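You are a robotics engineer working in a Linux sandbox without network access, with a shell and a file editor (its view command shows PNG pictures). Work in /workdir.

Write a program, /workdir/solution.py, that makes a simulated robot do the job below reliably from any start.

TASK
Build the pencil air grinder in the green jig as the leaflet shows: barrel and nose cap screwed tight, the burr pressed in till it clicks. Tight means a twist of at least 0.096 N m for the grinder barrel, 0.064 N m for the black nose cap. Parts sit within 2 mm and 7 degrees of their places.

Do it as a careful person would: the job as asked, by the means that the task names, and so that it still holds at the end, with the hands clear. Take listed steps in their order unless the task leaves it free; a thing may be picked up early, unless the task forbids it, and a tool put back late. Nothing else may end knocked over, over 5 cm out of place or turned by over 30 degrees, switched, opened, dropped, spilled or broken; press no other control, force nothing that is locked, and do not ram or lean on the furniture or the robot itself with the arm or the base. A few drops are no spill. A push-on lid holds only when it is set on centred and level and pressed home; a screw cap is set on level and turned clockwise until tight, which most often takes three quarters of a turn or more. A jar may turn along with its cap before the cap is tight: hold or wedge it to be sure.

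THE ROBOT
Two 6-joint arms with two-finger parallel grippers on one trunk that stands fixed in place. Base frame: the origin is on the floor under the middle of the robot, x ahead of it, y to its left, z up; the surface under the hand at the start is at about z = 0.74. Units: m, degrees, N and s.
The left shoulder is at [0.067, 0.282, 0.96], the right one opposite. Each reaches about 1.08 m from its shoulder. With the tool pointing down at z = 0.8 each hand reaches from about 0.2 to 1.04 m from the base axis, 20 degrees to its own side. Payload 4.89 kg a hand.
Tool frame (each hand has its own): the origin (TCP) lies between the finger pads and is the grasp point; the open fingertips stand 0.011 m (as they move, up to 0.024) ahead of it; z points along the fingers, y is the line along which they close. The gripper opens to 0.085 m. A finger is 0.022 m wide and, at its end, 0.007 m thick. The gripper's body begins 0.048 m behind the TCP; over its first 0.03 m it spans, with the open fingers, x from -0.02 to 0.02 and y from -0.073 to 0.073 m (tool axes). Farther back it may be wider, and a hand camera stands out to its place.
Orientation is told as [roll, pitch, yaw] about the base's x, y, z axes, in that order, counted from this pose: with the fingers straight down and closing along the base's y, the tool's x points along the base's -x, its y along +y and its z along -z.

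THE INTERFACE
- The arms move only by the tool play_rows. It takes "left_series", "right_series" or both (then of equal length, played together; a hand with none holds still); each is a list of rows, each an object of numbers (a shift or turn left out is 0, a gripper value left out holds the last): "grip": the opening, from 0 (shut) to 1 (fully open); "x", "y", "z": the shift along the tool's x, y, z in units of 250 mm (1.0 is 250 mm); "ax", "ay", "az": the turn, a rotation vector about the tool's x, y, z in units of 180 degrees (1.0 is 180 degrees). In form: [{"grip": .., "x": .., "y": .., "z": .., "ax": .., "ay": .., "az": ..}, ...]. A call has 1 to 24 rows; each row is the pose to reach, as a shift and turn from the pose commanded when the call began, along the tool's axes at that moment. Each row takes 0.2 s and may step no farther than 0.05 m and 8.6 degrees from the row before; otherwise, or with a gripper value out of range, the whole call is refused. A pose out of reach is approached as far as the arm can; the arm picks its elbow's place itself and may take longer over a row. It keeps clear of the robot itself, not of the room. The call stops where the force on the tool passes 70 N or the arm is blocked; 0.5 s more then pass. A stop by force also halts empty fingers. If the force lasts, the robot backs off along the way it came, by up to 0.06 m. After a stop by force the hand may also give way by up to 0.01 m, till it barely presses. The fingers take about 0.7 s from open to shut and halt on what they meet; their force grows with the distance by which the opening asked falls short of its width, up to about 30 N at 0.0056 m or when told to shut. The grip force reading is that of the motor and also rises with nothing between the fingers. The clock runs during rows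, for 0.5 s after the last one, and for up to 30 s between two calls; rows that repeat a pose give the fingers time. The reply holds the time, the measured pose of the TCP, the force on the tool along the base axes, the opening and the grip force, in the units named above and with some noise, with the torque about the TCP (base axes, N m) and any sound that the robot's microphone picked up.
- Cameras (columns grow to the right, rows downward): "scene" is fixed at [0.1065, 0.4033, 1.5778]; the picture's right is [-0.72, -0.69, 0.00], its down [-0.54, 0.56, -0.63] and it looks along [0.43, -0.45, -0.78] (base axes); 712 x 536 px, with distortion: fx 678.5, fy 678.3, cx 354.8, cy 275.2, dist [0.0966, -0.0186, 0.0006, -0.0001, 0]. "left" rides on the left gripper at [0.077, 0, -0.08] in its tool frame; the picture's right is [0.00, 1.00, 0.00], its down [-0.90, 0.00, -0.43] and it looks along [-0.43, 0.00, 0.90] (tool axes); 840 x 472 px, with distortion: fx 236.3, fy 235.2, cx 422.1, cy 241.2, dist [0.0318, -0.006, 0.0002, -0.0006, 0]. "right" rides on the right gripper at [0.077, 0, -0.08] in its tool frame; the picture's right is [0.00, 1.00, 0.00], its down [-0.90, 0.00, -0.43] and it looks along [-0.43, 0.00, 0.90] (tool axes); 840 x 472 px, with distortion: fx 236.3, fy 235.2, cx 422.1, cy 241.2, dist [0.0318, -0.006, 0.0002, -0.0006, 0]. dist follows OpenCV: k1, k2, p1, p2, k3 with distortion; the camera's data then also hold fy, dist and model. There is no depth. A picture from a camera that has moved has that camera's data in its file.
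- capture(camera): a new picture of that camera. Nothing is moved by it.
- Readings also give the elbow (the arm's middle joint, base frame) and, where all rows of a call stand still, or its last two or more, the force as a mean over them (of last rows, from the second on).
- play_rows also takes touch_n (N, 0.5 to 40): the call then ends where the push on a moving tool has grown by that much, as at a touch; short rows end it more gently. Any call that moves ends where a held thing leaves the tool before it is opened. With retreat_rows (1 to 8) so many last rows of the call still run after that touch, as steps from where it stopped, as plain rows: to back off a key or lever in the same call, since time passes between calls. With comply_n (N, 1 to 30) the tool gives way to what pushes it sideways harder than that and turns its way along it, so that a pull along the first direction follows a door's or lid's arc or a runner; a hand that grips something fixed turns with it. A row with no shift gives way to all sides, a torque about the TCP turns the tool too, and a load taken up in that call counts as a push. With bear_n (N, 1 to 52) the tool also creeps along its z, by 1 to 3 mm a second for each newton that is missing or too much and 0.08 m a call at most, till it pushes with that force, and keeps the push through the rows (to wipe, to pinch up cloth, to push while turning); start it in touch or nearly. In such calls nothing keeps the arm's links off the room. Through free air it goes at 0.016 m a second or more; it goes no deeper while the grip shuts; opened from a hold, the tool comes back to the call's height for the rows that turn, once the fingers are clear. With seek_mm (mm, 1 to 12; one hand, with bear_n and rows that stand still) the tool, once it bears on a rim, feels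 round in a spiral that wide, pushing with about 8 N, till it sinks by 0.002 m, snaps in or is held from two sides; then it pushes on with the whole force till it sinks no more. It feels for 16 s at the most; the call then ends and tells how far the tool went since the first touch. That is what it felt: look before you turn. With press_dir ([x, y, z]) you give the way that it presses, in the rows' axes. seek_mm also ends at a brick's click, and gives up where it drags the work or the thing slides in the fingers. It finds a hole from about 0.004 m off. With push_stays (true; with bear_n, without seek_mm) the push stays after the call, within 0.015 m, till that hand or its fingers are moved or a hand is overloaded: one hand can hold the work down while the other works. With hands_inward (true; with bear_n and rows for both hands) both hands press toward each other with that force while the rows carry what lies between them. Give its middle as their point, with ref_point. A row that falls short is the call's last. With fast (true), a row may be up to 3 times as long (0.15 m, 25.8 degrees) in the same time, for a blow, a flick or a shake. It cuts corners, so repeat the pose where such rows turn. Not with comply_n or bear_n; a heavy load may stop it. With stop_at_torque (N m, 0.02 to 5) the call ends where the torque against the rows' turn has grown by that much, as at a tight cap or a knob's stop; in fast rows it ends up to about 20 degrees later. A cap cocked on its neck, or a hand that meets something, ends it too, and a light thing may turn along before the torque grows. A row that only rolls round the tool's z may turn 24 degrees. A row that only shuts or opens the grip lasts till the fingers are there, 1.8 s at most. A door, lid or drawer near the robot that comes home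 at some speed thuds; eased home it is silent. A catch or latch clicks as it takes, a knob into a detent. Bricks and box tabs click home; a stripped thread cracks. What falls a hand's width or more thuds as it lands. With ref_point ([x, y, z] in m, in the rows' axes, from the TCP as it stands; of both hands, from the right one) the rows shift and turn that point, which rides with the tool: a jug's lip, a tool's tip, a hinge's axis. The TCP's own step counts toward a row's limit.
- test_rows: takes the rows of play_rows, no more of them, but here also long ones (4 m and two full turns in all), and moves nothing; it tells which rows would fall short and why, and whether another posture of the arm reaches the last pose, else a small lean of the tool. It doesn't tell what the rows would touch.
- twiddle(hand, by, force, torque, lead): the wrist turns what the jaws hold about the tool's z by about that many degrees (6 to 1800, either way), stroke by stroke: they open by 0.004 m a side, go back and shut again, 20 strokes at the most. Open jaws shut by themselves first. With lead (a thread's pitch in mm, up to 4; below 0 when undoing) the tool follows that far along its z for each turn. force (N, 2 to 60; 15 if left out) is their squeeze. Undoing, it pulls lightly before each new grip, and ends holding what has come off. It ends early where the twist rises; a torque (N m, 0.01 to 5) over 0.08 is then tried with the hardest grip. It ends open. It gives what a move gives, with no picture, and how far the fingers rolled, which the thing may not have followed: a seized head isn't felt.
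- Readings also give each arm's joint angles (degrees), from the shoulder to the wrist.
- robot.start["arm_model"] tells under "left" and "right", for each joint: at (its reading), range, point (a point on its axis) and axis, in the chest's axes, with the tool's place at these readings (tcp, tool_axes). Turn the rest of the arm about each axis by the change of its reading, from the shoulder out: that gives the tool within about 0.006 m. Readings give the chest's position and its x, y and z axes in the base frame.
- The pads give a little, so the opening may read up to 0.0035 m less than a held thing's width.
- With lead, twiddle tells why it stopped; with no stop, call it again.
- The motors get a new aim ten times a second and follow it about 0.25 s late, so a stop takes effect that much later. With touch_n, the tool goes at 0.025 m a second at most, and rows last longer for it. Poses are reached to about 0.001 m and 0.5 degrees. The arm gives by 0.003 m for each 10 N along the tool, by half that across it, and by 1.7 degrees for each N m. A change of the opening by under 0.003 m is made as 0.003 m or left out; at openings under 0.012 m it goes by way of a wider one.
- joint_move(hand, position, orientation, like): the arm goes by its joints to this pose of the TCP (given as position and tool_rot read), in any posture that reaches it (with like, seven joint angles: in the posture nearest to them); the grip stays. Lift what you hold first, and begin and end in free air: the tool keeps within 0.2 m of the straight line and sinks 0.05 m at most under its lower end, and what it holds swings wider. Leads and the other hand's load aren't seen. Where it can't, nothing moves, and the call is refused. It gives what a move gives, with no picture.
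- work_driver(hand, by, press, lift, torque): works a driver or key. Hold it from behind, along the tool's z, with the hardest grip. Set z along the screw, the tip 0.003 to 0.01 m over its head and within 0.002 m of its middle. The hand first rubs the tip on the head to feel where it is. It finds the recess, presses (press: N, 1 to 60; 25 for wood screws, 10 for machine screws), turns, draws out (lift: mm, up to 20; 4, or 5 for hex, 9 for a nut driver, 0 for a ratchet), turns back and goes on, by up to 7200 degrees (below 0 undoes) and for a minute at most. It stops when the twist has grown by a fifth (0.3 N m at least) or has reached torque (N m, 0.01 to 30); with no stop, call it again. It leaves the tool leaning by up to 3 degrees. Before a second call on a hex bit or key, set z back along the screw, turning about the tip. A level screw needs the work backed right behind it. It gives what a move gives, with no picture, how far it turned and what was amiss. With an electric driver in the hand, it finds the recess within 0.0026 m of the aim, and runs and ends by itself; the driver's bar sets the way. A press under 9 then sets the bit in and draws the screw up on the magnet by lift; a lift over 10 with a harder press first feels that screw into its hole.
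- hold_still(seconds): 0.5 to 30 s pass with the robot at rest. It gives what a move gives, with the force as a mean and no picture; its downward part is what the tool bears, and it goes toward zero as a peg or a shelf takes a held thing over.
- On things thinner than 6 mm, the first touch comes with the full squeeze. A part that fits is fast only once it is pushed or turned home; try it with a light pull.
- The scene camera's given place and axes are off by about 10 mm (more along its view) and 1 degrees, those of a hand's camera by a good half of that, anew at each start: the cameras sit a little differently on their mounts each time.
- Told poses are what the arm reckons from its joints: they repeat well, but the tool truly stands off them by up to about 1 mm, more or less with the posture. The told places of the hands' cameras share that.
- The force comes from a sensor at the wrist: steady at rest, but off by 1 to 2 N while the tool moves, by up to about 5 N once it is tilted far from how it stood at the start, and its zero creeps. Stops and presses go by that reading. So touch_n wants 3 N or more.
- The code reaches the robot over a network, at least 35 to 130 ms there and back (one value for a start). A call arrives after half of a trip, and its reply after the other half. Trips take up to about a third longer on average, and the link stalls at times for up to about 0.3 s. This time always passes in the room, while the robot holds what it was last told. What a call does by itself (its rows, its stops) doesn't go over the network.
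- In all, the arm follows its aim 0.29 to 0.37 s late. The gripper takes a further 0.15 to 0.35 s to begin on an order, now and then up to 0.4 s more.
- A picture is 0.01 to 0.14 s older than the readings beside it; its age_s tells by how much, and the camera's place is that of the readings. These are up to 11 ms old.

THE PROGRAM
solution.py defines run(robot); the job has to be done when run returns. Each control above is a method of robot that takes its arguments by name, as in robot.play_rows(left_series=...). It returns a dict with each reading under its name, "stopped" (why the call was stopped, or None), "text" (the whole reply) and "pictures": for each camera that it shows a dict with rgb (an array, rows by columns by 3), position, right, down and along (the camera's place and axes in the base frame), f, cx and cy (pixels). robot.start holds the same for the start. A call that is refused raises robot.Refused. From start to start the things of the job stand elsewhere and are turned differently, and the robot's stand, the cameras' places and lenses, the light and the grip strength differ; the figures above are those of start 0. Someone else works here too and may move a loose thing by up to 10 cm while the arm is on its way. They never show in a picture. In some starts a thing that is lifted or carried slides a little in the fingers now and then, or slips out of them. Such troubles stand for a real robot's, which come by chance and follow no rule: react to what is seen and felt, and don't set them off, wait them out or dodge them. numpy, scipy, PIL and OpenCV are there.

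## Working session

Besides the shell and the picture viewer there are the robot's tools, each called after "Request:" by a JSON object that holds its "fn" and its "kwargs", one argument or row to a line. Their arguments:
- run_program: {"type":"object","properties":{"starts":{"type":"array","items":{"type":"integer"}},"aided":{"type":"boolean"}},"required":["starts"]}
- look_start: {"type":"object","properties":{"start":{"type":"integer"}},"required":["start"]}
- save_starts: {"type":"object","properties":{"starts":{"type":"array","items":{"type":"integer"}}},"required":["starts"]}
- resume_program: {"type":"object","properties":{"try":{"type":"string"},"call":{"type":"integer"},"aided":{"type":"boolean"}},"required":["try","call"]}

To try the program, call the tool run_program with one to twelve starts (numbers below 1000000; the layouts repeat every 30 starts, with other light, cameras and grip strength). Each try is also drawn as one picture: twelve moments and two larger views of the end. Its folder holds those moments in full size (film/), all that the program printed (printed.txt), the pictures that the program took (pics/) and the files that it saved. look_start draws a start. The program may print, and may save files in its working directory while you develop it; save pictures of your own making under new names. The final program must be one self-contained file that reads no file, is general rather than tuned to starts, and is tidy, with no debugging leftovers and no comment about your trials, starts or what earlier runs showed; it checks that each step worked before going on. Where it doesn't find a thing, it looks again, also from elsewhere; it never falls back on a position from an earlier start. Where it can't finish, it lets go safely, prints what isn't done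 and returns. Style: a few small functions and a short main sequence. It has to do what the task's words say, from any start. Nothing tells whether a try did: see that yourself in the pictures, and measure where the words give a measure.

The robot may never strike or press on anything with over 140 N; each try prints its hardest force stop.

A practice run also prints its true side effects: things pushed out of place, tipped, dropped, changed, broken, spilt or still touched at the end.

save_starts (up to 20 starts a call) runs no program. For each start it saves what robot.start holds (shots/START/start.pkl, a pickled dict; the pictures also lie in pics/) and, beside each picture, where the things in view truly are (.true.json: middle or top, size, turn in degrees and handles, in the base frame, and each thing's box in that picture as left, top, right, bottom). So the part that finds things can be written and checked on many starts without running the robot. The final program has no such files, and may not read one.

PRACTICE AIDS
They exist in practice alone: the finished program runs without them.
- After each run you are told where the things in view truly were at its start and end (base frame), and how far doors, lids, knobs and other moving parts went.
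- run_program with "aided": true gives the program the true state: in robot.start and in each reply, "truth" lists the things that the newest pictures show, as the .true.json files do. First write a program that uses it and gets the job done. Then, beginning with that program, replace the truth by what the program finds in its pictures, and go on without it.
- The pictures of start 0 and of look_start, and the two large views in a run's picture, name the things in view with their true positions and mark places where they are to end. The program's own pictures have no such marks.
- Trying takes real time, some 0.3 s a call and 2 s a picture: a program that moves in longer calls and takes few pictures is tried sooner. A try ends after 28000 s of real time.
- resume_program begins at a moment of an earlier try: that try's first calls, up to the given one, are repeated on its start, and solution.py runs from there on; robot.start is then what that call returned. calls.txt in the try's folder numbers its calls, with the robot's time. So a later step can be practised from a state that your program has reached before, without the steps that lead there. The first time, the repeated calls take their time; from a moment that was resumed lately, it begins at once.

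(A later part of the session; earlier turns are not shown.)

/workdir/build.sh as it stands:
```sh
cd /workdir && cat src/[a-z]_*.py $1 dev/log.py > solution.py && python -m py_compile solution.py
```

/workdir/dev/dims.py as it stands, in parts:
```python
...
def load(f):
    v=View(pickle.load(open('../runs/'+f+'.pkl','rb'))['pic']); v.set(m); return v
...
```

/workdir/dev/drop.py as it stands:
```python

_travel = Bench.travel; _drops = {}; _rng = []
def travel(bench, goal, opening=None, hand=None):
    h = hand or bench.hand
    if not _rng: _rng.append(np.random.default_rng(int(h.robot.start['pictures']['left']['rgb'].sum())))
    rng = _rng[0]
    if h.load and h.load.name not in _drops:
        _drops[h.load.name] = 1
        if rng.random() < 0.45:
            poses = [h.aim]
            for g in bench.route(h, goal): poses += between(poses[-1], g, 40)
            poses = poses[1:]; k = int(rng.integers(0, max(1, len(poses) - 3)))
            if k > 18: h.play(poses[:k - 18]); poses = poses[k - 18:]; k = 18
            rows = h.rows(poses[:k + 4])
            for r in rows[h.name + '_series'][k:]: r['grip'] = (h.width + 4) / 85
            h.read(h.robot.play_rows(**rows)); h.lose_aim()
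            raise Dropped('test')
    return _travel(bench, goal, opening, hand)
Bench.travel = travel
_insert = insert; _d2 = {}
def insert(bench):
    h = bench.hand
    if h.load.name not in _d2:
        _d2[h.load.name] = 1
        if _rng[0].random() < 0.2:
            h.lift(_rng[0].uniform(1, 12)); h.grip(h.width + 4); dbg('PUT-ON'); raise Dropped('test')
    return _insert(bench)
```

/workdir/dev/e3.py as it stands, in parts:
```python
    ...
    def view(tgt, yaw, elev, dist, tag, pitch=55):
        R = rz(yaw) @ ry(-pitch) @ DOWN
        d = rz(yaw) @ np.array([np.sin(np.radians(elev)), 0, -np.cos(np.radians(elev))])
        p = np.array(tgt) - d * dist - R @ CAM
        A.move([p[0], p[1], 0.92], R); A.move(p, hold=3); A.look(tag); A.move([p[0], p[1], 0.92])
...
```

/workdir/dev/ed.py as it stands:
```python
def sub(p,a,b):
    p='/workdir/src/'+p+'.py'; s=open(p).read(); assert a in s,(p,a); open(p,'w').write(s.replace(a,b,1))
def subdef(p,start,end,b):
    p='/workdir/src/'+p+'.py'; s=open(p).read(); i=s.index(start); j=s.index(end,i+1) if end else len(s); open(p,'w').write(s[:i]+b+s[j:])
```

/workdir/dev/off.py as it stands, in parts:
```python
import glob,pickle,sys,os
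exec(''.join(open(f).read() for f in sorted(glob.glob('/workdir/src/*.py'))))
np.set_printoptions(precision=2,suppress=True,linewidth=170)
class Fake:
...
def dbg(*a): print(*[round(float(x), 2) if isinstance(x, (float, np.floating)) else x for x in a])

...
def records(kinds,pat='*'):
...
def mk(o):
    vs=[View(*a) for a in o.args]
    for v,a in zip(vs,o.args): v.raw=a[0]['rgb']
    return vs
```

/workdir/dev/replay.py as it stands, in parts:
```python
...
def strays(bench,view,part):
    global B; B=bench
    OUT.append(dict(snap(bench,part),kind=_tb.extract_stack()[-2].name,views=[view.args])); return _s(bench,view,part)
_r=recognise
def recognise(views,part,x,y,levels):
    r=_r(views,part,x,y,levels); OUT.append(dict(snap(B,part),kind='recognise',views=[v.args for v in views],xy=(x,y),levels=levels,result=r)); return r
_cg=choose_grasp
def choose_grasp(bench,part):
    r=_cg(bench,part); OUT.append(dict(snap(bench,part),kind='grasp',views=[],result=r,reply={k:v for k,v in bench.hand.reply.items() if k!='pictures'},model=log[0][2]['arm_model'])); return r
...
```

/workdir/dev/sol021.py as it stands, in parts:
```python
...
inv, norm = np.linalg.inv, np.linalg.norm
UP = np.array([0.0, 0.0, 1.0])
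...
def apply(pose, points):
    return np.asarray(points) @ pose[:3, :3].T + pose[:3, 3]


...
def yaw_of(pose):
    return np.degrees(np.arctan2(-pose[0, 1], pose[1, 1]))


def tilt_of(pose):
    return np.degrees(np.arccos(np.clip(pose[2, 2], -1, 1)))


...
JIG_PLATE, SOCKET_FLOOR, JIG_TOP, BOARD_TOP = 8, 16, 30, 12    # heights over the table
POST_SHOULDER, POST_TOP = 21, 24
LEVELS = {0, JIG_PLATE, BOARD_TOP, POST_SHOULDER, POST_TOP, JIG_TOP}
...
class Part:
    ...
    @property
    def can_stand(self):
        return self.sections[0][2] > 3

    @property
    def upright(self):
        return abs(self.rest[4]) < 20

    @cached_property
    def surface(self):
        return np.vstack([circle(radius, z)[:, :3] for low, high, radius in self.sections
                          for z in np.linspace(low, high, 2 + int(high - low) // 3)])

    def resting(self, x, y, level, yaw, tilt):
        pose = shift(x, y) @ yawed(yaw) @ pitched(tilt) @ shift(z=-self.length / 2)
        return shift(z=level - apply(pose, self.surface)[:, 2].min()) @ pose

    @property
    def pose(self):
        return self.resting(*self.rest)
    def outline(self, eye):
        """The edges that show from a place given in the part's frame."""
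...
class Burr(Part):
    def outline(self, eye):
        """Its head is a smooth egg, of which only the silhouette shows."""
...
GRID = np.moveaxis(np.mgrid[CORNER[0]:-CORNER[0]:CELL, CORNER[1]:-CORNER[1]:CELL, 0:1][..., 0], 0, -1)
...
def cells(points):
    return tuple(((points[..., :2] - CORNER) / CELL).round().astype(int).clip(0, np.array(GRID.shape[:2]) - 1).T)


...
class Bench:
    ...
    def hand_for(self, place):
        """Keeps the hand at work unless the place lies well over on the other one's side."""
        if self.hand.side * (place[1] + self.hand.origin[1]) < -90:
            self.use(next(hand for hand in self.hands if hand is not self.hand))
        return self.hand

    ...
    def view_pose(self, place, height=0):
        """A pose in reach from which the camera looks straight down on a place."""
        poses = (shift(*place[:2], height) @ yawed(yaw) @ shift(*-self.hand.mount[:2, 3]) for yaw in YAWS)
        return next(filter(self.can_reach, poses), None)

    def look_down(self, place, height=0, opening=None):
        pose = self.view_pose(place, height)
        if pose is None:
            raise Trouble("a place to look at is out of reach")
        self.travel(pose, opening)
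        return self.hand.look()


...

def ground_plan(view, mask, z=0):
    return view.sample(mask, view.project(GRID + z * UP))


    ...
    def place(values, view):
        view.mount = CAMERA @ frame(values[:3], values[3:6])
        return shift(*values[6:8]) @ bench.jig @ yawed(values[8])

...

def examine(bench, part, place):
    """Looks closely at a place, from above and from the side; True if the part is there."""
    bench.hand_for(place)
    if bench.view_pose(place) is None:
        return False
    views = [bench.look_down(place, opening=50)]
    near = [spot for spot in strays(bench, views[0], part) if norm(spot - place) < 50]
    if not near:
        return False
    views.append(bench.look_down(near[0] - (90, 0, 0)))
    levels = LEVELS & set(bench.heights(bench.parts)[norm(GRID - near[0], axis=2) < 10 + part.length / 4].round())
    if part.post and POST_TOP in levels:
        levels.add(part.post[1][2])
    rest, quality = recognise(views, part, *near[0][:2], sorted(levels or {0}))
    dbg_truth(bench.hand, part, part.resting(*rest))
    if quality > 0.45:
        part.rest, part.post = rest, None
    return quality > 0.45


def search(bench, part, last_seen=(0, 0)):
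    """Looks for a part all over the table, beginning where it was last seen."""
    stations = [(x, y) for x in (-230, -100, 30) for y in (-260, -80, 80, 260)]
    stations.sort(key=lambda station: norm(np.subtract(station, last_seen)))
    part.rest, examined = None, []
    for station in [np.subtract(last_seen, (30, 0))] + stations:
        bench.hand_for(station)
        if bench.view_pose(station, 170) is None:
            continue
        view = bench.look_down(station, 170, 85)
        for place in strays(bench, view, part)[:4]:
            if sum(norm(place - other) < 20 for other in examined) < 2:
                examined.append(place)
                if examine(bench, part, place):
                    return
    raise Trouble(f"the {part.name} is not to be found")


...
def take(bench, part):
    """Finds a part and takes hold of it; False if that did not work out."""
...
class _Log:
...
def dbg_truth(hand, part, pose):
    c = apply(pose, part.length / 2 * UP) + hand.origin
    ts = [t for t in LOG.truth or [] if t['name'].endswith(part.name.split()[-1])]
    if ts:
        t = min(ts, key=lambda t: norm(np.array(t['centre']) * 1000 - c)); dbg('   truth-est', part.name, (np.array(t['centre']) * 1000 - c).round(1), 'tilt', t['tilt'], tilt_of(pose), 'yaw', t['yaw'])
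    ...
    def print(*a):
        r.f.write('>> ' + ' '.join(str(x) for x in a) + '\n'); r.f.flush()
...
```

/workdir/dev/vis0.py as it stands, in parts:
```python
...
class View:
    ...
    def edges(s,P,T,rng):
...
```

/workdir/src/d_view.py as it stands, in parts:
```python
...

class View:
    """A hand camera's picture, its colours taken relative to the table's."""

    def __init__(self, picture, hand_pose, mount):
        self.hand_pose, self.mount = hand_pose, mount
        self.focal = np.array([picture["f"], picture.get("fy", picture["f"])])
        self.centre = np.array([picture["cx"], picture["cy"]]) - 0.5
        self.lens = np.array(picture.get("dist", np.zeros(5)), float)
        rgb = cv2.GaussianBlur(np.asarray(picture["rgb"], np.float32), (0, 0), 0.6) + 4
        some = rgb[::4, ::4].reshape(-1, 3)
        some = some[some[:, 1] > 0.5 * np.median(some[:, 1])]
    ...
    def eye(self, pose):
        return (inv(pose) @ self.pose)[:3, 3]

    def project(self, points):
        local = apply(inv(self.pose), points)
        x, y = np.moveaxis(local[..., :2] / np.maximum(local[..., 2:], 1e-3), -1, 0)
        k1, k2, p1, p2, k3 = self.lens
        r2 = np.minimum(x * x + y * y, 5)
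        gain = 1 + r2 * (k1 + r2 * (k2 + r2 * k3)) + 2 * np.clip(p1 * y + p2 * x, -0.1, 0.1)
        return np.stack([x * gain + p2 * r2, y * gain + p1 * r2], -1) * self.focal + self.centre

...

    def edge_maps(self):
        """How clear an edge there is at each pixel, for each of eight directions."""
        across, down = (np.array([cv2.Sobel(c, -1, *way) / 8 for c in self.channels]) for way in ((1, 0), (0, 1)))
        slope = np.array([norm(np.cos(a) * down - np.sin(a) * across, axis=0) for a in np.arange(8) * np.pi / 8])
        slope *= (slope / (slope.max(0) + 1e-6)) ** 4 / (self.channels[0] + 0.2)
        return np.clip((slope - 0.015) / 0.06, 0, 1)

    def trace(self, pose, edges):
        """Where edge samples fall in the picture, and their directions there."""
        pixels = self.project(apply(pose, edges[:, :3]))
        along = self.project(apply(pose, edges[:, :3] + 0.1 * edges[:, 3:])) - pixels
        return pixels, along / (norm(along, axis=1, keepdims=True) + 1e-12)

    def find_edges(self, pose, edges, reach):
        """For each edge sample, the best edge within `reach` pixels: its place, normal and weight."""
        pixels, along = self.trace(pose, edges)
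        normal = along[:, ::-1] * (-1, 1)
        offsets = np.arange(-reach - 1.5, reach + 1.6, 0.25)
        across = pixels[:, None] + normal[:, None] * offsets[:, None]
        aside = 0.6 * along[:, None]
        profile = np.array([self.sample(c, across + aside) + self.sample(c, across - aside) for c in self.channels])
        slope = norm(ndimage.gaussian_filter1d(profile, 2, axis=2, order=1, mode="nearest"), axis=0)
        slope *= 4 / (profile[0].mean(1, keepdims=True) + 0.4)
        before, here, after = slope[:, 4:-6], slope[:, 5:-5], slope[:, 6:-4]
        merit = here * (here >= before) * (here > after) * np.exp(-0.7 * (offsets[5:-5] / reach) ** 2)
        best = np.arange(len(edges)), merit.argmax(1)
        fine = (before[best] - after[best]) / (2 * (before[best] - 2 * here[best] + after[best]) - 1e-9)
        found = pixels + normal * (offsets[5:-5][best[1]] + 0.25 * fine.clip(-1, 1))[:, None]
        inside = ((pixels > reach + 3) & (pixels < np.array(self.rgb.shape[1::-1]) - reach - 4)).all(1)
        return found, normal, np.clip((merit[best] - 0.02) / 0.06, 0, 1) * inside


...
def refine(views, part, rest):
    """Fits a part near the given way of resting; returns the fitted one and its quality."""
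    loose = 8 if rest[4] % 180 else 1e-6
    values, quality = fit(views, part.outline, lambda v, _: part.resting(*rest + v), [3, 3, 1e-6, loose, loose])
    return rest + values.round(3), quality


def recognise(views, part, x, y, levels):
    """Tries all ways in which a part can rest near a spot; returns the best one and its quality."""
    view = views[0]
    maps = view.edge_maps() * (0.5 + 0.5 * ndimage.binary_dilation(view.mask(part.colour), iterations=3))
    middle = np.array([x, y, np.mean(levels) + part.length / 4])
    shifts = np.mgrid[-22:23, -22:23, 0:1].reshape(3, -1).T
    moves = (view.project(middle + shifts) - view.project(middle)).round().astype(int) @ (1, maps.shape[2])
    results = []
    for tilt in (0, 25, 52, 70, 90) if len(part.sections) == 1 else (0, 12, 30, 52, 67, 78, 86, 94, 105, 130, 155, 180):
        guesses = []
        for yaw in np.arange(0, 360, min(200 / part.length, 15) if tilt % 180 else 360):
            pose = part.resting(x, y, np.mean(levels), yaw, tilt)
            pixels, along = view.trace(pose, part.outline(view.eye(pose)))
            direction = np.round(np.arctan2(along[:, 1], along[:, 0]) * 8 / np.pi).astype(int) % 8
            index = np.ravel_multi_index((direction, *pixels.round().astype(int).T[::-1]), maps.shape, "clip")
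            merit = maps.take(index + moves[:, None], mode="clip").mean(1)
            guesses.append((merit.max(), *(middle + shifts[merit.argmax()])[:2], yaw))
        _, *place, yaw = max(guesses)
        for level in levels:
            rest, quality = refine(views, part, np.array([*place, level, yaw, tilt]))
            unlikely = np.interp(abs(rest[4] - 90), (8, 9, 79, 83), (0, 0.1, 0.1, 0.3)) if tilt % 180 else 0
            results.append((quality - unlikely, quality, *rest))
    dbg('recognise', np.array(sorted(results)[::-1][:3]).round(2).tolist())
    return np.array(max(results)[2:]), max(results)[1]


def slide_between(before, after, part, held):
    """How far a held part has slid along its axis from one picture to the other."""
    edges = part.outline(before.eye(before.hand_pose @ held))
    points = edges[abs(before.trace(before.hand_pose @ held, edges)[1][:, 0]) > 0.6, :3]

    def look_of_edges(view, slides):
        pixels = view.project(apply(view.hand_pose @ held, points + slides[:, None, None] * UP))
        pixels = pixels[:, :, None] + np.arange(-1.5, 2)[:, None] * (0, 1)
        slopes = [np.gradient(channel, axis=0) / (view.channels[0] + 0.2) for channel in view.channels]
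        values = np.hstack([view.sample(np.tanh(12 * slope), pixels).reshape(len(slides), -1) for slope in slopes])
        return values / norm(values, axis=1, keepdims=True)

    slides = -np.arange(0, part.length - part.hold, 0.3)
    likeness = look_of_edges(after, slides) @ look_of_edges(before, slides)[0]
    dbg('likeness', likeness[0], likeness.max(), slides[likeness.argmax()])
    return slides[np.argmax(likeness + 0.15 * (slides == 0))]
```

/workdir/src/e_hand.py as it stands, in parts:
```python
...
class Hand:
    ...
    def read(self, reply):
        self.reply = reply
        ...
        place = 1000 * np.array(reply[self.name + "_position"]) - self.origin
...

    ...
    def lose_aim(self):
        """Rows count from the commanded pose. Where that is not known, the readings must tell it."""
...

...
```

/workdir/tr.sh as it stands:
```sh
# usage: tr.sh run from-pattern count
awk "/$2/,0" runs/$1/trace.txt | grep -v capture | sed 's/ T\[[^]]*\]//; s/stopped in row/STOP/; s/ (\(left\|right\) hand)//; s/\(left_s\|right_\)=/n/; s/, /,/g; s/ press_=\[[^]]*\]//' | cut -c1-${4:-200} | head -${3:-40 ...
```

View /workdir/pics/a.png

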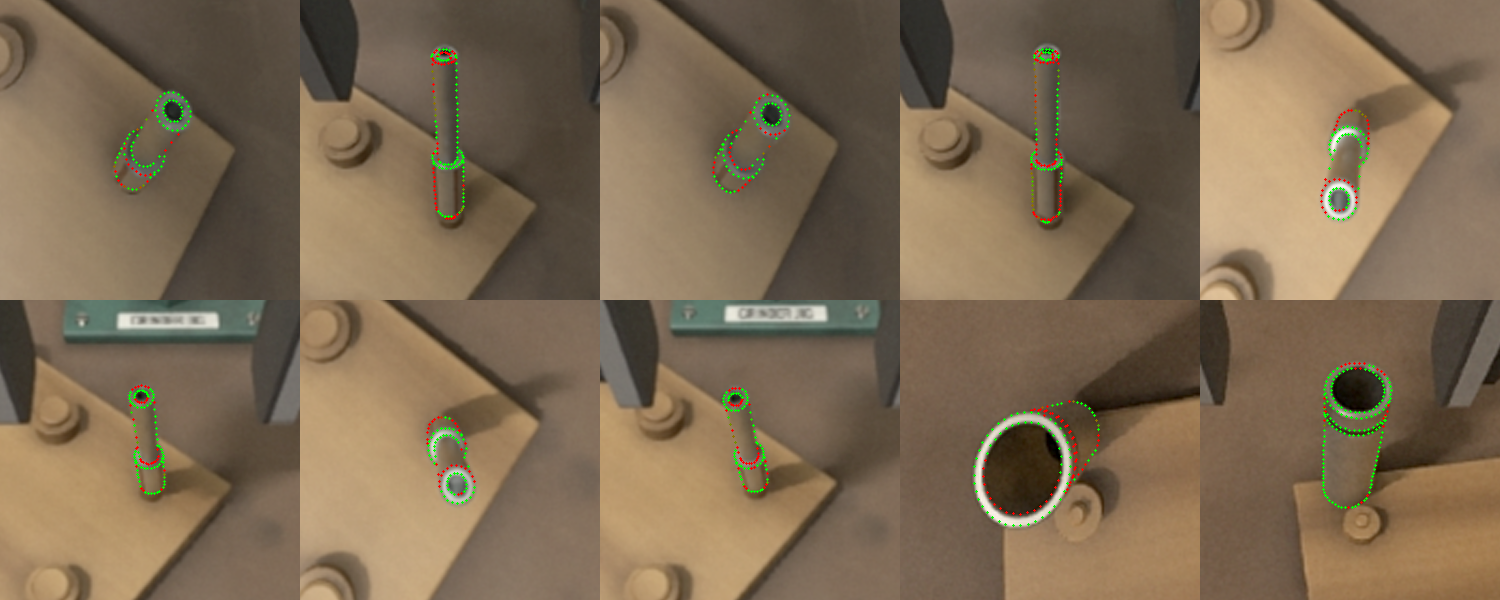

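```bash
cd /workdir && cp src/d_view.py dev/d_view_021.py && python - <<'E'
exec(open('/workdir/dev/ed.py').read())
subdef('d_view', "def recognise(", "def slide_between", '''def scan(views, part, rest, reach, spacing, levels):
    """Tries a way of resting at all places within reach; returns the best one's merit and that way."""
    steps = np.arange(-reach, reach + 0.1, spacing)
    shifts = np.stack(np.meshgrid(steps, steps, np.subtract(levels, rest[2])), -1).reshape(-1, 3)
    pose = part.resting(*rest)
    merit = sum(view.edge_merit(pose, part.outline(view.eye(pose)), shifts) for view in views)
    return merit.max(), (*rest[:3] + shifts[merit.argmax()], *rest[3:])


def recognise(views, part, x, y, levels):
    """Tries all ways in which a part can rest near a spot; returns the best one and its quality."""
    results = []
    for tilt in RING_TILTS if len(part.sections) == 1 else TILTS:
        yaws = np.linspace(0, 360, int(1 + max(24, 1.5 * part.length) * np.sin(np.radians(tilt))), endpoint=False)
        rough = sorted(scan(views, part, (x, y, levels[0], yaw, tilt), 21, 1.5, levels) for yaw in yaws)[-4:]
        _, guess = max(scan(views, part, (*rest[:4], tilt + more), 3, 0.5, levels)
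                       for _, rest in rough for more in ((0, -3, 3) if tilt % 180 else (0,)))
        rest, quality = refine(views, part, np.array(guess))
        unlikely = np.interp(abs(rest[4] - 90), (8, 9, 79, 83), (0, 0.1, 0.1, 0.3)) if tilt % 180 else 0
        results.append((quality - unlikely, quality, *rest))
    dbg('recognise', np.array(sorted(results)[::-1][:3]).round(2).tolist())
    return np.array(max(results)[2:]), max(results)[1]


''')
sub('d_view', '''    def edge_maps(self):
        """How clear an edge there is at each pixel, for each of eight directions."""
''', '''    @cached_property
    def edge_maps(self):
        """How clear an edge there is at each pixel, for each of eight directions."""
''')
sub('d_view', '''    def find_edges(self''', '''    def edge_merit(self, pose, edges, shifts):
        """How well edge samples lie on the picture's edges, for each of many small shifts of their pose."""
        pixels, along = self.trace(pose, edges)
        direction = np.round(np.arctan2(along[:, 1], along[:, 0]) * 8 / np.pi).astype(np.int32) % 8
        moves = self.project(apply(pose, edges[:, :3]) + np.eye(3)[:, None]) - pixels
        columns, rows = np.int32(np.float32(moves.T) @ np.float32(shifts.T) + np.float32(pixels.T[..., None] + 0.5))
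        _, height, width = self.edge_maps.shape
        return self.edge_maps.take((direction[:, None] * height + rows) * width + columns, mode="clip").mean(0)

    def find_edges(self''')
sub('d_view', '''

class View:''', '''RING_TILTS, TILTS = (0, 25, 52, 70, 90), (0, 13, 30, 52, 67, 78, 86, 94, 105, 130, 155, 180)


class View:''')
E
cat > dev/t9.py <<'E'
import os; os.environ['OMP_NUM_THREADS']=os.environ['OPENBLAS_NUM_THREADS']='1'
exec(open('/workdir/dev/off.py').read())
import time
pr=dbg; dbg=lambda *a:None
def judge(o,rest):
    e=norm(apply(o.part.resting(*rest),o.part.length/2*UP)-o.true); t=tilt_of(o.part.resting(*rest))
    dt=abs(t-o.tilt) if len(o.part.sections)>1 else min(abs(t-o.tilt),abs(180-t-o.tilt))
    return e<3.5 and dt<10,e,dt
k,m=int(sys.argv[1]),int(sys.argv[2]); hard=len(sys.argv)>3; Q=[]
for i,o in enumerate(records(['recognise'])):
    if i%m!=k or o.true is None: continue
    a=judge(o,o.result[0])
    if hard and a[0] and o.result[1]>.5: continue
    t0=time.time(); rest,q=recognise(mk(o),o.part,*o.xy,o.levels); b=judge(o,rest); Q.append((o.result[1],q,a[0],b[0],time.time()-t0))
    if not(a[0] and b[0]) or q<.55 or hard: pr(o.id,o.part.name,o.tilt,'| old',*a,o.result[1],'| new',*b,q,'lev',rest[2],f'{time.time()-t0:.0f}s'); sys.stdout.flush()
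print(len(Q),np.mean(Q,0))
E
(python dev/t9.py 0 2 h > /tmp/a0 & python dev/t9.py 1 2 h > /tmp/a1; wait; cat /tmp/a0 /tmp/a1 | sort)
```

```text
11 [0.44 0.58 0.27 0.73 4.15]
18.44#385 red end plate 95 | old False 2.12 10.05 0.54 | new True 2.06 9.47 0.56 lev 0.0 1s
18.44#484 brass liner 61 | old False 7.93 25.61 0.54 | new True 0.84 0.72 0.64 lev 0.0 1s
18.45#162 first seal 26 | old False 3.91 26.0 0.59 | new True 0.15 2.75 0.69 lev 12.0 0s
20.32#233 rotor 90 | old True 1.07 0.53 0.4 | new True 1.98 4.67 0.42 lev 0.0 4s
20.32#239 rotor 90 | old False 14.03 7.17 0.4 | new True 2.6 5.92 0.44 lev 0.0 4s
20.32#245 rotor 90 | old True 2.58 0.82 0.49 | new True 0.72 0.92 0.5 lev 0.0 3s
21.33#307 rotor 87 | old False 9.22 5.5 0.57 | new True 0.62 0.66 0.54 lev 8.0 4s
21.34#371 rotor 90 | old False 4.52 1.62 0.52 | new True 1.74 1.69 0.52 lev 0.0 3s
21.35#393 barrel 0 | old True 1.84 0.0 0.39 | new True 1.39 0.0 0.69 lev 12.0 8s
21.38#357 bearing 90 | old False 22.77 1.67 0.62 | new False 20.56 4.32 0.8 lev 0.0 0s
21.39#360 rotor 90 | old False 3.69 1.31 0.6 | new True 1.6 1.28 0.6 lev 0.0 3s
21.49#349 rotor 12 | old False 4.88 168.0 0.32 | new True 0.7 0.57 0.65 lev 15.0 7s
21.49#361 rotor 12 | old False 0.25 12.0 0.31 | new True 2.34 3.03 0.59 lev 15.0 8s
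21.49#367 rotor 12 | old True 0.83 0.18 0.44 | new True 0.49 0.74 0.55 lev 15.0 7s
21.49#375 rotor 12 | old False 14.59 18.6 0.37 | new True 0.59 0.61 0.62 lev 15.0 8s
21.50#578 burr 22 | old False 3.95 0.44 0.54 | new False 4.92 133.23 0.56 lev 12.0 2s
21.58#237 rotor 15 | old False 18.77 165.0 0.2 | new True 3.34 0.11 0.5 lev 12.0 5s
21.58#243 rotor 15 | old False 38.8 69.56 0.23 | new True 3.5 0.69 0.46 lev 12.0 6s
21.58#267 rotor 15 | old True 3.01 3.6 0.33 | new False 47.7 70.41 0.42 lev 0.0 5s
21.58#281 rotor 15 | old False 20.46 165.0 0.16 | new True 3.3 2.83 0.56 lev 12.0 5s
9 [0.41 0.55 0.22 1.   4.34]
```

```bash
cd /workdir && python - <<'E'
exec(open('/workdir/dev/ed.py').read())
subdef('d_view', "def scan(", "def slide_between", "")
sub('d_view', "RING_TILTS, TILTS = (0, 25, 52, 70, 90), (0, 13, 30, 52, 67, 78, 86, 94, 105, 130, 155, 180)\n", "")
sub('g_find', "\ndef ground_plan(", "\nRING_TILTS, TILTS = (0, 25, 52, 70, 90), (0, 13, 30, 52, 67, 78, 86, 94, 105, 130, 155, 180)\n\n\ndef ground_plan(")
sub('c_parts', "POST_SHOULDER, POST_TOP = 21, 24", "POST_FLOOR, POST_SHOULDER, POST_TOP = 15, 21, 24")
subdef('g_find', "def examine(", "def search(", '''def scan(views, part, rest, reach, spacing, levels, floor):
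    """Tries a way of resting at all free places within reach; returns the best one's merit and that way."""
    steps = np.arange(-reach, reach + 0.1, spacing)
    shifts = np.stack(np.meshgrid(steps, steps, np.subtract(levels, rest[2])), -1).reshape(-1, 3)
    pose = part.resting(*rest)
    middles = apply(pose, part.length / 2 * UP) + shifts
    merit = sum(view.edge_merit(pose, part.outline(view.eye(pose)), shifts) for view in views)
    merit *= middles[:, 2] > floor[cells(middles)] + 1
    return merit.max(), (*rest[:3] + shifts[merit.argmax()], *rest[3:])


def recognise(bench, views, part, place):
    """Tries all ways in which a part can rest near a place; returns the best one and its quality."""
    heights = bench.heights(bench.parts)
    levels = sorted(LEVELS & set(heights[norm(GRID - place, axis=2) < 10 + part.length / 4].round())) or [0]
    ground = levels + [POST_FLOOR] * (POST_TOP in levels), ndimage.minimum_filter(heights, 5)
    results = []
    for tilt in RING_TILTS if len(part.sections) == 1 else TILTS:
        yaws = np.linspace(0, 360, int(1 + max(24, 1.5 * part.length) * np.sin(np.radians(tilt))), endpoint=False)
        rough = sorted(scan(views, part, (*place[:2], levels[0], yaw, tilt), 21, 1.5, *ground) for yaw in yaws)
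        _, guess = max(scan(views, part, (*rest[:4], tilt + more), 3, 0.5, *ground)
                       for _, rest in rough[-4:] for more in ((0, -3, 3) if tilt % 180 else (0,)))
        rest, quality = refine(views, part, np.array(guess))
        unlikely = np.interp(abs(rest[4] - 90), (8, 9, 79, 83), (0, 0.1, 0.1, 0.3)) if tilt % 180 else 0
        results.append((quality - unlikely, quality, *rest))
    dbg('recognise', np.array(sorted(results)[::-1][:3]).round(2).tolist())
    return np.array(max(results)[2:]), max(results)[1]


def examine(bench, part, place):
    """Looks closely at a place, from above and from the side; True if the part is there."""
    bench.hand_for(place)
    if bench.view_pose(place) is None:
        return False
    top_view = bench.look_down(place, opening=50)
    near = [spot for spot in strays(bench, top_view, part) if norm(spot - place) < 50]
    if not near:
        return False
    rest, quality = recognise(bench, [top_view, bench.look_down(near[0] - (90, 0, 0))], part, near[0])
    dbg_truth(bench.hand, part, part.resting(*rest))
    if quality > 0.45:
        part.rest, part.post = rest, None
    return quality > 0.45


''')
s=open('/workdir/dev/t9.py').read().replace("recognise(mk(o),o.part,*o.xy,o.levels)","recognise(o.bench,mk(o),o.part,np.array([*o.xy,0]))"); open('/workdir/dev/t9.py','w').write(s)
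s=open('/workdir/dev/replay.py').read(); open('/workdir/dev/replay021.py','w').write(s)
s=s.replace("def recognise(views,part,x,y,levels):\n    r=_r(views,part,x,y,levels)","def recognise(bench,views,part,place):\n    x,y=place[:2]; levels=None; r=_r(bench,views,part,place)"); open('/workdir/dev/replay.py','w').write(s)
E
(python dev/t9.py 0 2 > /tmp/a0 & python dev/t9.py 1 2 > /tmp/a1; wait; cat /tmp/a0 /tmp/a1 | sort)
```

```text
151 [0.75 0.76 0.95 0.99 2.35]
152 [0.74 0.74 0.95 0.99 2.23]
18.44#366 red end plate 95 | old True 1.0 8.52 0.53 | new True 1.03 8.85 0.51 lev 0.0 1s
18.44#385 red end plate 95 | old False 2.12 10.05 0.54 | new True 2.06 9.47 0.56 lev 0.0 1s
18.44#484 brass liner 61 | old False 7.93 25.61 0.54 | new True 0.84 0.72 0.64 lev 0.0 1s
18.45#101 inlet stem 76 | old True 1.36 1.03 0.54 | new False 5.68 20.96 0.46 lev 0.0 4s
18.45#162 first seal 26 | old False 3.91 26.0 0.59 | new True 0.15 2.75 0.69 lev 12.0 0s
18.51#400 rotor 90 | old True 1.37 0.3 0.54 | new True 1.27 0.49 0.54 lev 0.0 4s
18.51#410 rotor 90 | old True 1.6 0.19 0.5 | new True 1.46 0.13 0.5 lev 0.0 4s
18.54#148 throttle sleeve 180 | old True 0.57 0.0 0.6 | new True 3.3 0.0 0.47 lev 15.0 1s
18.57#79 inlet stem 95 | old True 1.07 0.16 0.54 | new True 1.09 0.42 0.54 lev 0.0 4s
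20.30#195 rotor 100 | old True 0.59 0.32 0.54 | new True 3.15 7.4 0.52 lev 8.0 4s
20.32#233 rotor 90 | old True 1.07 0.53 0.4 | new True 1.98 4.67 0.42 lev 0.0 3s
20.32#239 rotor 90 | old False 14.03 7.17 0.4 | new True 2.6 5.92 0.44 lev 0.0 4s
20.32#245 rotor 90 | old True 2.58 0.82 0.49 | new True 0.72 0.92 0.5 lev 0.0 4s
21.33#307 rotor 87 | old False 9.22 5.5 0.57 | new True 0.62 0.66 0.54 lev 8.0 5s
21.34#371 rotor 90 | old False 4.52 1.62 0.52 | new True 1.74 1.69 0.52 lev 0.0 3s
21.38#357 bearing 90 | old False 22.77 1.67 0.62 | new True 2.39 1.33 0.65 lev 8.0 1s
21.39#360 rotor 90 | old False 3.69 1.31 0.6 | new True 1.6 1.28 0.6 lev 0.0 4s
21.49#272 red end plate 95 | old True 1.33 7.8 0.53 | new True 1.09 7.83 0.53 lev 0.0 1s
21.49#349 rotor 12 | old False 4.88 168.0 0.32 | new True 0.7 0.57 0.65 lev 15.0 9s
21.49#361 rotor 12 | old False 0.25 12.0 0.31 | new True 2.34 3.03 0.59 lev 15.0 10s
21.49#367 rotor 12 | old True 0.83 0.18 0.44 | new True 0.49 0.74 0.55 lev 15.0 9s
21.49#375 rotor 12 | old False 14.59 18.6 0.37 | new True 0.59 0.61 0.62 lev 15.0 8s
21.50#578 burr 22 | old False 3.95 0.44 0.54 | new False 4.13 22.0 0.53 lev 15.0 2s
21.58#237 rotor 15 | old False 18.77 165.0 0.2 | new True 0.59 0.4 0.68 lev 15.0 8s
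21.58#243 rotor 15 | old False 38.8 69.56 0.23 | new True 0.88 0.67 0.57 lev 15.0 8s
21.58#281 rotor 15 | old False 20.46 165.0 0.16 | new True 0.48 0.16 0.64 lev 15.0 7s
```

```bash
cd /workdir && python - <<'E'
exec(open('/workdir/dev/ed.py').read())
subdef('g_find', "def recognise(", "    dbg('recognise'", '''def recognise(bench, views, part, place):
    """Tries all ways in which a part can rest near a place; returns the best one and its quality."""
    heights = bench.heights(bench.parts)
    levels = sorted(LEVELS & set(heights[norm(GRID - place, axis=2) < 10 + part.length / 4].round())) or [0]
    levels += [POST_FLOOR] * (POST_TOP in levels)
    floor, results = ndimage.minimum_filter(heights, 5), []
    for tilt in RING_TILTS if len(part.sections) == 1 else TILTS:
        yaws = np.linspace(0, 360, int(1 + max(24, 1.5 * part.length) * np.sin(np.radians(tilt))), endpoint=False)
        rough = sorted(scan(views, part, (*place[:2], levels[0], yaw, tilt), 21, 1.5, levels, floor) for yaw in yaws)
        for level in levels:
            _, guess = max(scan(views, part, (*rest[:4], tilt + more), 3, 0.5, [level], floor)
                           for _, rest in rough[-4:] for more in ((0, -3, 3) if tilt % 180 else (0,)))
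            rest, quality = refine(views, part, np.array(guess))
            unlikely = np.interp(abs(rest[4] - 90), (8, 9, 79, 83), (0, 0.1, 0.1, 0.3)) if tilt % 180 else 0
            results.append((quality - unlikely, quality, *rest))
''')
E
(python dev/t9.py 0 2 > /tmp/a0 & python dev/t9.py 1 2 > /tmp/a1; wait; cat /tmp/a0 /tmp/a1 | sort | awk 'NR<3 || /new False/ || $(NF-3)<0.5')
```

```text
151 [0.75 0.76 0.95 0.99 2.59]
152 [0.74 0.74 0.95 0.99 2.56]
18.45#101 inlet stem 76 | old True 1.36 1.03 0.54 | new False 5.68 20.96 0.46 lev 0.0 6s
20.32#233 rotor 90 | old True 1.07 0.53 0.4 | new True 1.98 4.67 0.42 lev 0.0 4s
20.32#239 rotor 90 | old False 14.03 7.17 0.4 | new True 2.6 5.92 0.44 lev 0.0 5s
21.34#136 first seal 29 | old True 0.53 0.78 0.68 | new False 12.01 57.36 0.59 lev 12.0 1s
21.38#357 bearing 90 | old False 22.77 1.67 0.62 | new False 20.58 4.3 0.77 lev 0.0 1s
21.50#578 burr 22 | old False 3.95 0.44 0.54 | new False 4.13 22.0 0.53 lev 15.0 4s
```

```bash
cd /workdir && python - <<'E'
exec(open('/workdir/dev/ed.py').read())
sub('g_find',"_, guess = max(scan(views, part, (*rest[:4], tilt + more), 3, 0.5, [level], floor)\n                           for","merit, guess = max(scan(views, part, (*rest[:4], tilt + more), 3, 0.5, [level], floor)\n                               for")
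E
cat > dev/t11.py <<'E'
import os; os.environ['OMP_NUM_THREADS']=os.environ['OPENBLAS_NUM_THREADS']='1'
exec(open('/workdir/dev/off.py').read().replace("exec(''.join(open(f).read() for","exec(''.join(open(f).read().replace('            results.append((quality - unl','            ALL.append((merit,quality,unlikely,rest)); results.append((quality - unl') for"))
dbg=lambda *a:None
def judge(o,rest):
    e=norm(apply(o.part.resting(*rest),o.part.length/2*UP)-o.true); t=tilt_of(o.part.resting(*rest))
    dt=abs(t-o.tilt) if len(o.part.sections)>1 else min(abs(t-o.tilt),abs(180-t-o.tilt))
    return e,dt
k=int(sys.argv[1]); out={}
for i,o in enumerate(records(['recognise'])):
    if i%2!=k or o.true is None: continue
    ALL=[]; recognise(o.bench,mk(o),o.part,np.array([*o.xy,0])); out[o.id+o.part.name]=np.array([(*a[:3],*judge(o,a[3])) for a in ALL])
pickle.dump(out,open(f'/tmp/r{k}.pkl','wb'))
E
(python dev/t11.py 0 & python dev/t11.py 1; wait); cat > dev/t12.py <<'E'
import pickle,numpy as np
D={**pickle.load(open('/tmp/r0.pkl','rb')),**pickle.load(open('/tmp/r1.pkl','rb'))}
for wm,wu in [(0,1),(.1,1),(.25,1),(.25,1.4),(.5,1),(.5,1.5),(1,2)]:
    bad=[];E=[]
    for k,a in D.items():
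        b=a[np.argmax((a[:,1]+wm*a[:,0]-wu*a[:,2])*(a[:,0]>0))]; E.append(b[3])
        if b[3]>3 or b[4]>10: bad.append(f'{k}:{b[1]:.2f},{b[3]:.1f},{b[4]:.0f}')
    print(wm,wu,np.round(np.mean(E),2),bad)
E
python dev/t12.py
```

```text
0 1 0.93 ['18.45#101inlet stem:0.46,5.7,21', '21.34#136first seal:0.59,12.0,57', '20.30#195rotor:0.52,3.2,7', '21.38#357bearing:0.77,20.6,4', '21.42#359brass liner:0.85,3.4,0', '21.50#578burr:0.53,4.1,22']
0.1 1 0.87 ['20.30#195rotor:0.52,3.2,7', '21.38#357bearing:0.77,20.6,4', '21.42#359brass liner:0.85,3.4,0', '21.50#578burr:0.53,4.1,22']
0.25 1 0.86 ['20.30#195rotor:0.52,3.2,7', '21.38#357bearing:0.77,20.6,4', '21.42#359brass liner:0.85,3.4,0', '21.50#578burr:0.53,4.1,22']
0.25 1.4 0.89 ['18.45#101inlet stem:0.45,6.2,16', '18.45#162first seal:0.59,3.9,26', '20.30#195rotor:0.52,3.2,7', '21.38#357bearing:0.77,20.6,4', '21.42#359brass liner:0.85,3.4,0', '21.50#578burr:0.53,4.1,22']
0.5 1 0.86 ['20.30#195rotor:0.48,3.3,7', '21.38#357bearing:0.77,20.6,4', '21.42#359brass liner:0.85,3.4,0', '21.50#578burr:0.58,3.2,6']
0.5 1.5 0.87 ['18.45#162first seal:0.59,3.9,26', '20.30#195rotor:0.48,3.3,7', '21.38#357bearing:0.77,20.6,4', '21.42#359brass liner:0.85,3.4,0', '21.50#578burr:0.53,4.1,22']
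1 2 0.83 ['18.45#162first seal:0.59,3.9,26', '18.44#484brass liner:0.50,5.2,27', '20.30#195rotor:0.48,3.3,7', '21.42#359brass liner:0.85,3.4,0', '21.50#578burr:0.53,4.1,22']
```

```bash
cd /workdir && python - <<'E'
exec(open('/workdir/dev/ed.py').read())
sub('g_find',"merit, guess = max(scan(views, part, (*rest[:4], tilt + more), 3, 0.5, [level], floor)\n                               for","_, guess = max(scan(views, part, (*rest[:4], tilt + more), 3, 0.5, [level], floor)\n                           for")
sub('g_find',"""            unlikely = np""","""            merit, _ = scan(views, part, rest, 0, 1, [level], floor)
            unlikely = np""")
sub('g_find',"results.append((quality - unlikely, quality, *rest))","results.append((quality - unlikely + merit, quality, *rest))")
sub('g_find',"merit = sum(view.edge_merit(pose, part.outline(view.eye(pose)), shifts) for view in views)","merit = np.mean([view.edge_merit(pose, part.outline(view.eye(pose)), shifts) for view in views], 0)")
E
(python dev/t11.py 0 & python dev/t11.py 1; wait); sed -i 's/for wm,wu in .*/for wm,wu in [(.5,1),(1,1),(1,1.5),(1,2)]:/; s/\*(a\[:,0\]>0)//' dev/t12.py; python dev/t12.py
```

```text
0.5 1 0.8 ['20.30#195rotor:0.52,3.2,7', '21.42#359brass liner:0.85,3.4,0']
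1 1 0.8 ['20.30#195rotor:0.52,3.2,7', '21.42#359brass liner:0.85,3.4,0', '21.50#578burr:0.54,3.8,0']
1 1.5 0.81 ['18.45#162first seal:0.59,3.9,26', '20.30#195rotor:0.52,3.2,7', '21.42#359brass liner:0.85,3.4,0', '21.50#578burr:0.54,3.8,0']
1 2 0.84 ['18.45#101inlet stem:0.45,6.2,16', '18.45#162first seal:0.59,3.9,26', '18.44#484brass liner:0.50,5.2,27', '20.30#195rotor:0.52,3.2,7', '21.42#359brass liner:0.85,3.4,0', '21.50#578burr:0.54,3.8,0']
```

```bash
cd /workdir && python - <<'E'
exec(open('/workdir/dev/ed.py').read())
sub('g_find',"quality - unlikely + merit,","quality - unlikely + merit / 2,")
E
cat >> dev/off.py <<'E'
def arm(o):
    f=Fake(dict(o.reply,arm_model=o.model)); o.bench.hands=[Hand(f,'right'),Hand(f,'left')]
    for h in o.bench.hands: h.origin=o.origin; h.read(o.reply); h.lose_aim()
    o.bench.hand=o.bench.hands[o.hand=='left']; return o.bench
E
cat > dev/t13.py <<'E'
exec(open('/workdir/dev/off.py').read())
import time
for pat,name in ('021_start33','rotor'),('021_start38','bearing'),('021_start46','first seal'):
    rs=[o for o in records(['recognise','grasp'],pat) if o.part.name==name]
    i=next(i for i,o in enumerate(rs) if o.kind=='recognise'); o=rs[i]
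    rest,q=recognise(o.bench,mk(o),o.part,np.array([*o.xy,0])); g=rs[i+1]; b=arm(g); g.part.rest=rest; t0=time.time()
    pose,op=choose_grasp(b,g.part); dbg(pat,rest,pose[:3,3],yaw_of(pose),tilt_of(pose),op,time.time()-t0)
E
python dev/t13.py
```

```text
recognise [[0.94, 0.54, -13.54, 46.94, 8.0, 258.94, 87.66], [0.94, 0.54, -13.54, 46.94, 8.0, 258.94, 87.67], [0.88, 0.51, -13.53, 46.96, 8.0, 258.99, 82.78]]
021_start33 [-13.54  46.94   8.   258.94  87.66] [-17.11  35.41  11.19] 93.94 0.0 29.99 0.06
recognise [[1.01, 0.65, -31.07, -33.47, 8.0, 216.69, 88.67], [0.85, 0.62, -31.58, -34.02, 8.0, 33.2, 22.89], [0.77, 0.77, -29.6, -50.64, 0.0, 267.36, 85.7]]
021_start38 [-31.07 -33.47   8.   216.69  88.67] [-30.32 -32.91  14.12] 36.69 28.0 29.58 0.02
recognise [[1.42, 0.92, -2.58, 66.85, 0.0, 0.0, 0.0], [1.23, 0.78, 3.19, 56.73, 8.0, 90.34, 93.98], [1.22, 0.79, 3.63, 56.97, 12.0, 90.37, 93.99]]
CRAMPED 419.18
021_start46 [-2.58 66.85  0.    0.    0.  ] [-3.61 63.03  1.16] -105.0 8.0 27.99 0.56
```

```bash
cd /workdir && sh tr.sh 021_start39 '===== burr' 34 170; grep -h -A1 'likeness' runs/02[01]*/trace.txt >/dev/null; for d in runs/019* runs/017* runs/02[01]*; do awk '/===== burr/,0' $d/trace.txt | grep -A2 likeness | grep truth-est | head -1; done | awk '{$1=$2=$3="";print}' | cut -c1-30 | tr '\n' ';'
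```

```text
>> ===== burr
#635  n8 t1321.2 r [776.6,-25.8,922.9] [0.0,0.1,-0.1] F[-0.5,-0.7,-0.3] w31.2 g0.1 
>> axis [ 0.38 -0.17] 1.0
>>    truth-est rotor [-0.  -0.1 -0.4] tilt 0 0.0 yaw 149.0
#637  n14 t1325.4 r [649.2,-219.6,871.6] [0.0,0.1,-0.2] F[0.4,-0.2,-0.6] w20.0 g0.1 
>> confirm [-0.82 -1.45  0.    0.    0.  ] 1.0
#639  n8 t1327.9 r [569.1,-220.5,871.1] [0.0,0.0,0.3] F[0.5,-0.4,-0.8] w20.0 g0.1 
#640  n3 t1329.3 r [568.8,-221.0,832.1] [0.0,0.0,0.3] F[0.6,-0.3,-0.5] w20.0 g0.1 
>> pre [-129.19 -195.47   12.      0.      0.  ] 0.63
>>    truth-est burr [-0.6  0.3 -0.4] tilt 4 0.0 yaw -104.0
#642  n2 t1330.6 r [568.6,-220.2,826.5] [0.0,0.0,0.3] F[0.2,-0.7,-0.2] w20.0 g0.0 
#643  n11 touch_=4 t1333.6 r [568.6,-220.1,801.6] [0.0,0.0,0.3] F[0.1,-0.5,0.1] w20.0 g0.0 
#644  n1 t1334.9 r [568.7,-220.1,801.6] [0.0,0.0,-0.2] F[0.3,-0.8,0.0] w5.9 g23.3 
>> held [ -0.09   0.   -25.2 ] [0. 0. 1.] 5.9
#646  n3 t1336.4 r [568.6,-220.3,816.3] [0.0,0.0,-0.2] F[0.1,-0.8,-0.5] w5.9 g23.4 
#647  n15 t1340.2 r [698.0,-24.7,964.9] [0.0,0.0,-0.2] F[-0.2,-1.0,-0.5] w5.9 g24.0 
>> likeness 0.6 0.62 -0.3
>> firm -0.0
>>    truth-est burr [-0.9 -0.3 -0.7] tilt 4 0.0 yaw -104.0
#649  n3 t1341.7 r [698.4,-25.0,952.5] [0.0,0.0,-0.2] F[0.2,-0.5,-0.1] w5.9 g23.7 
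#650  n1 t1342.7 r [698.4,-25.0,952.5] [0.0,0.0,-0.2] F[0.4,-0.4,0.0] w5.9 g23.8 
#651  n10 touch_=3 t1345.6 r [698.1,-25.0,948.5] [0.0,0.0,-0.2] F[0.4,-0.2,0.8] w5.9 g23.7 STOP 10: touch
>> stopped at 142.9
#652  n1 t1346.6 r [698.1,-24.8,950.5] [0.0,0.0,-0.2] F[-0.3,0.0,-0.4] w5.9 g23.1 
#653  n1 t1347.5 r [699.1,-24.7,950.4] [0.0,0.0,-0.2] F[-0.5,-0.4,-0.3] w5.9 g24.0 
#654  n8 touch_=3 t1350.0 r [699.1,-25.0,948.2] [0.0,0.0,-0.2] F[0.7,-0.7,0.0] w5.9 g24.1 STOP 8: touch
>> stopped at 142.6
#655  n1 t1351.0 r [699.2,-25.3,950.3] [0.0,0.0,-0.2] F[0.6,-0.9,-0.7] w5.9 g23.2 
#656  n2 t1352.1 r [697.1,-24.8,951.0] [0.0,0.0,-0.2] F[0.3,-1.1,-0.7] w5.9 g23.6 
#657  n7 touch_=3 t1354.5 r [697.2,-25.0,948.4] [0.0,0.0,-0.2] F[0.6,-0.3,0.2] w5.9 g24.0 STOP 7: touch
>> stopped at 142.8
#658  n1 t1355.5 r [697.2,-25.0,951.0] [0.0,0.0,-0.2] F[0.7,-0.6,-1.3] w5.9 g23.9 
#659  n2 t1356.6 r [698.0,-24.8,951.0] [0.0,0.0,-0.2] F[0.2,-0.7,-0.8] w5.9 g23.6 
#660  n8 touch_=3 t1359.1 r [698.9,-24.1,948.4] [0.0,0.0,-0.2] F[0.4,-0.3,0.2] w5.9 g23.3 STOP 8: touch
   [ 0.5 0.1 -0.5] tilt 0 0.3 ;   [ 0.2 -0.2 0.3] tilt 0 0.14;   [ 0.3 -0. -0.5] tilt 0 0.0 ;   [ 0.2 -0.8 1.4] tilt 0 0.0 ;   [ 0.9 -0.4 -0.4] tilt 1 0.1;   [-0.5 0.1 0.3] tilt 0 0.1 y;   [-0.2 0.4 0.4] tilt 0 0.22 ;   [ 0.6 -0.4 0.1] tilt 0 0.0 ;   [ 0.7 -0.3 0.5] tilt 1 0.0 ;   [ 0.3 -0.7 -0.1] tilt 0 0.1;   [-0.6 -0.8 0.5] tilt 0 0.14;   [-0.3 -0. 1.6] tilt 0 0.22 ;   [ 0.1 -0.1 -0. ] tilt 1 0.3;   [-0.6 0.5 0.1] tilt 1 0.22 ;   [ 0. -0.1 -0.8] tilt 1 0.1 ;   [ 2.4 -0.2 0.5] tilt 4 0.1 ;   [-0.9 -0.3 -0.7] tilt 4 0.0;   [ 0.5 -0.6 -0.1] tilt 0 0.0;   [-0.4 0.6 0.5] tilt 1 0.1 y;
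```

```bash
cd /workdir && sh build.sh dev/drop.py && cp solution.py dev/sol022.py && (timeout 100 python dev/replay.py 021_start46 /workdir/solution.py 2>&1 | tail -8); rm -rf runs/00[3-9]* runs/01[0-6]*; ls runs | wc -l
```

```text
real 40 cpu 53
43
```

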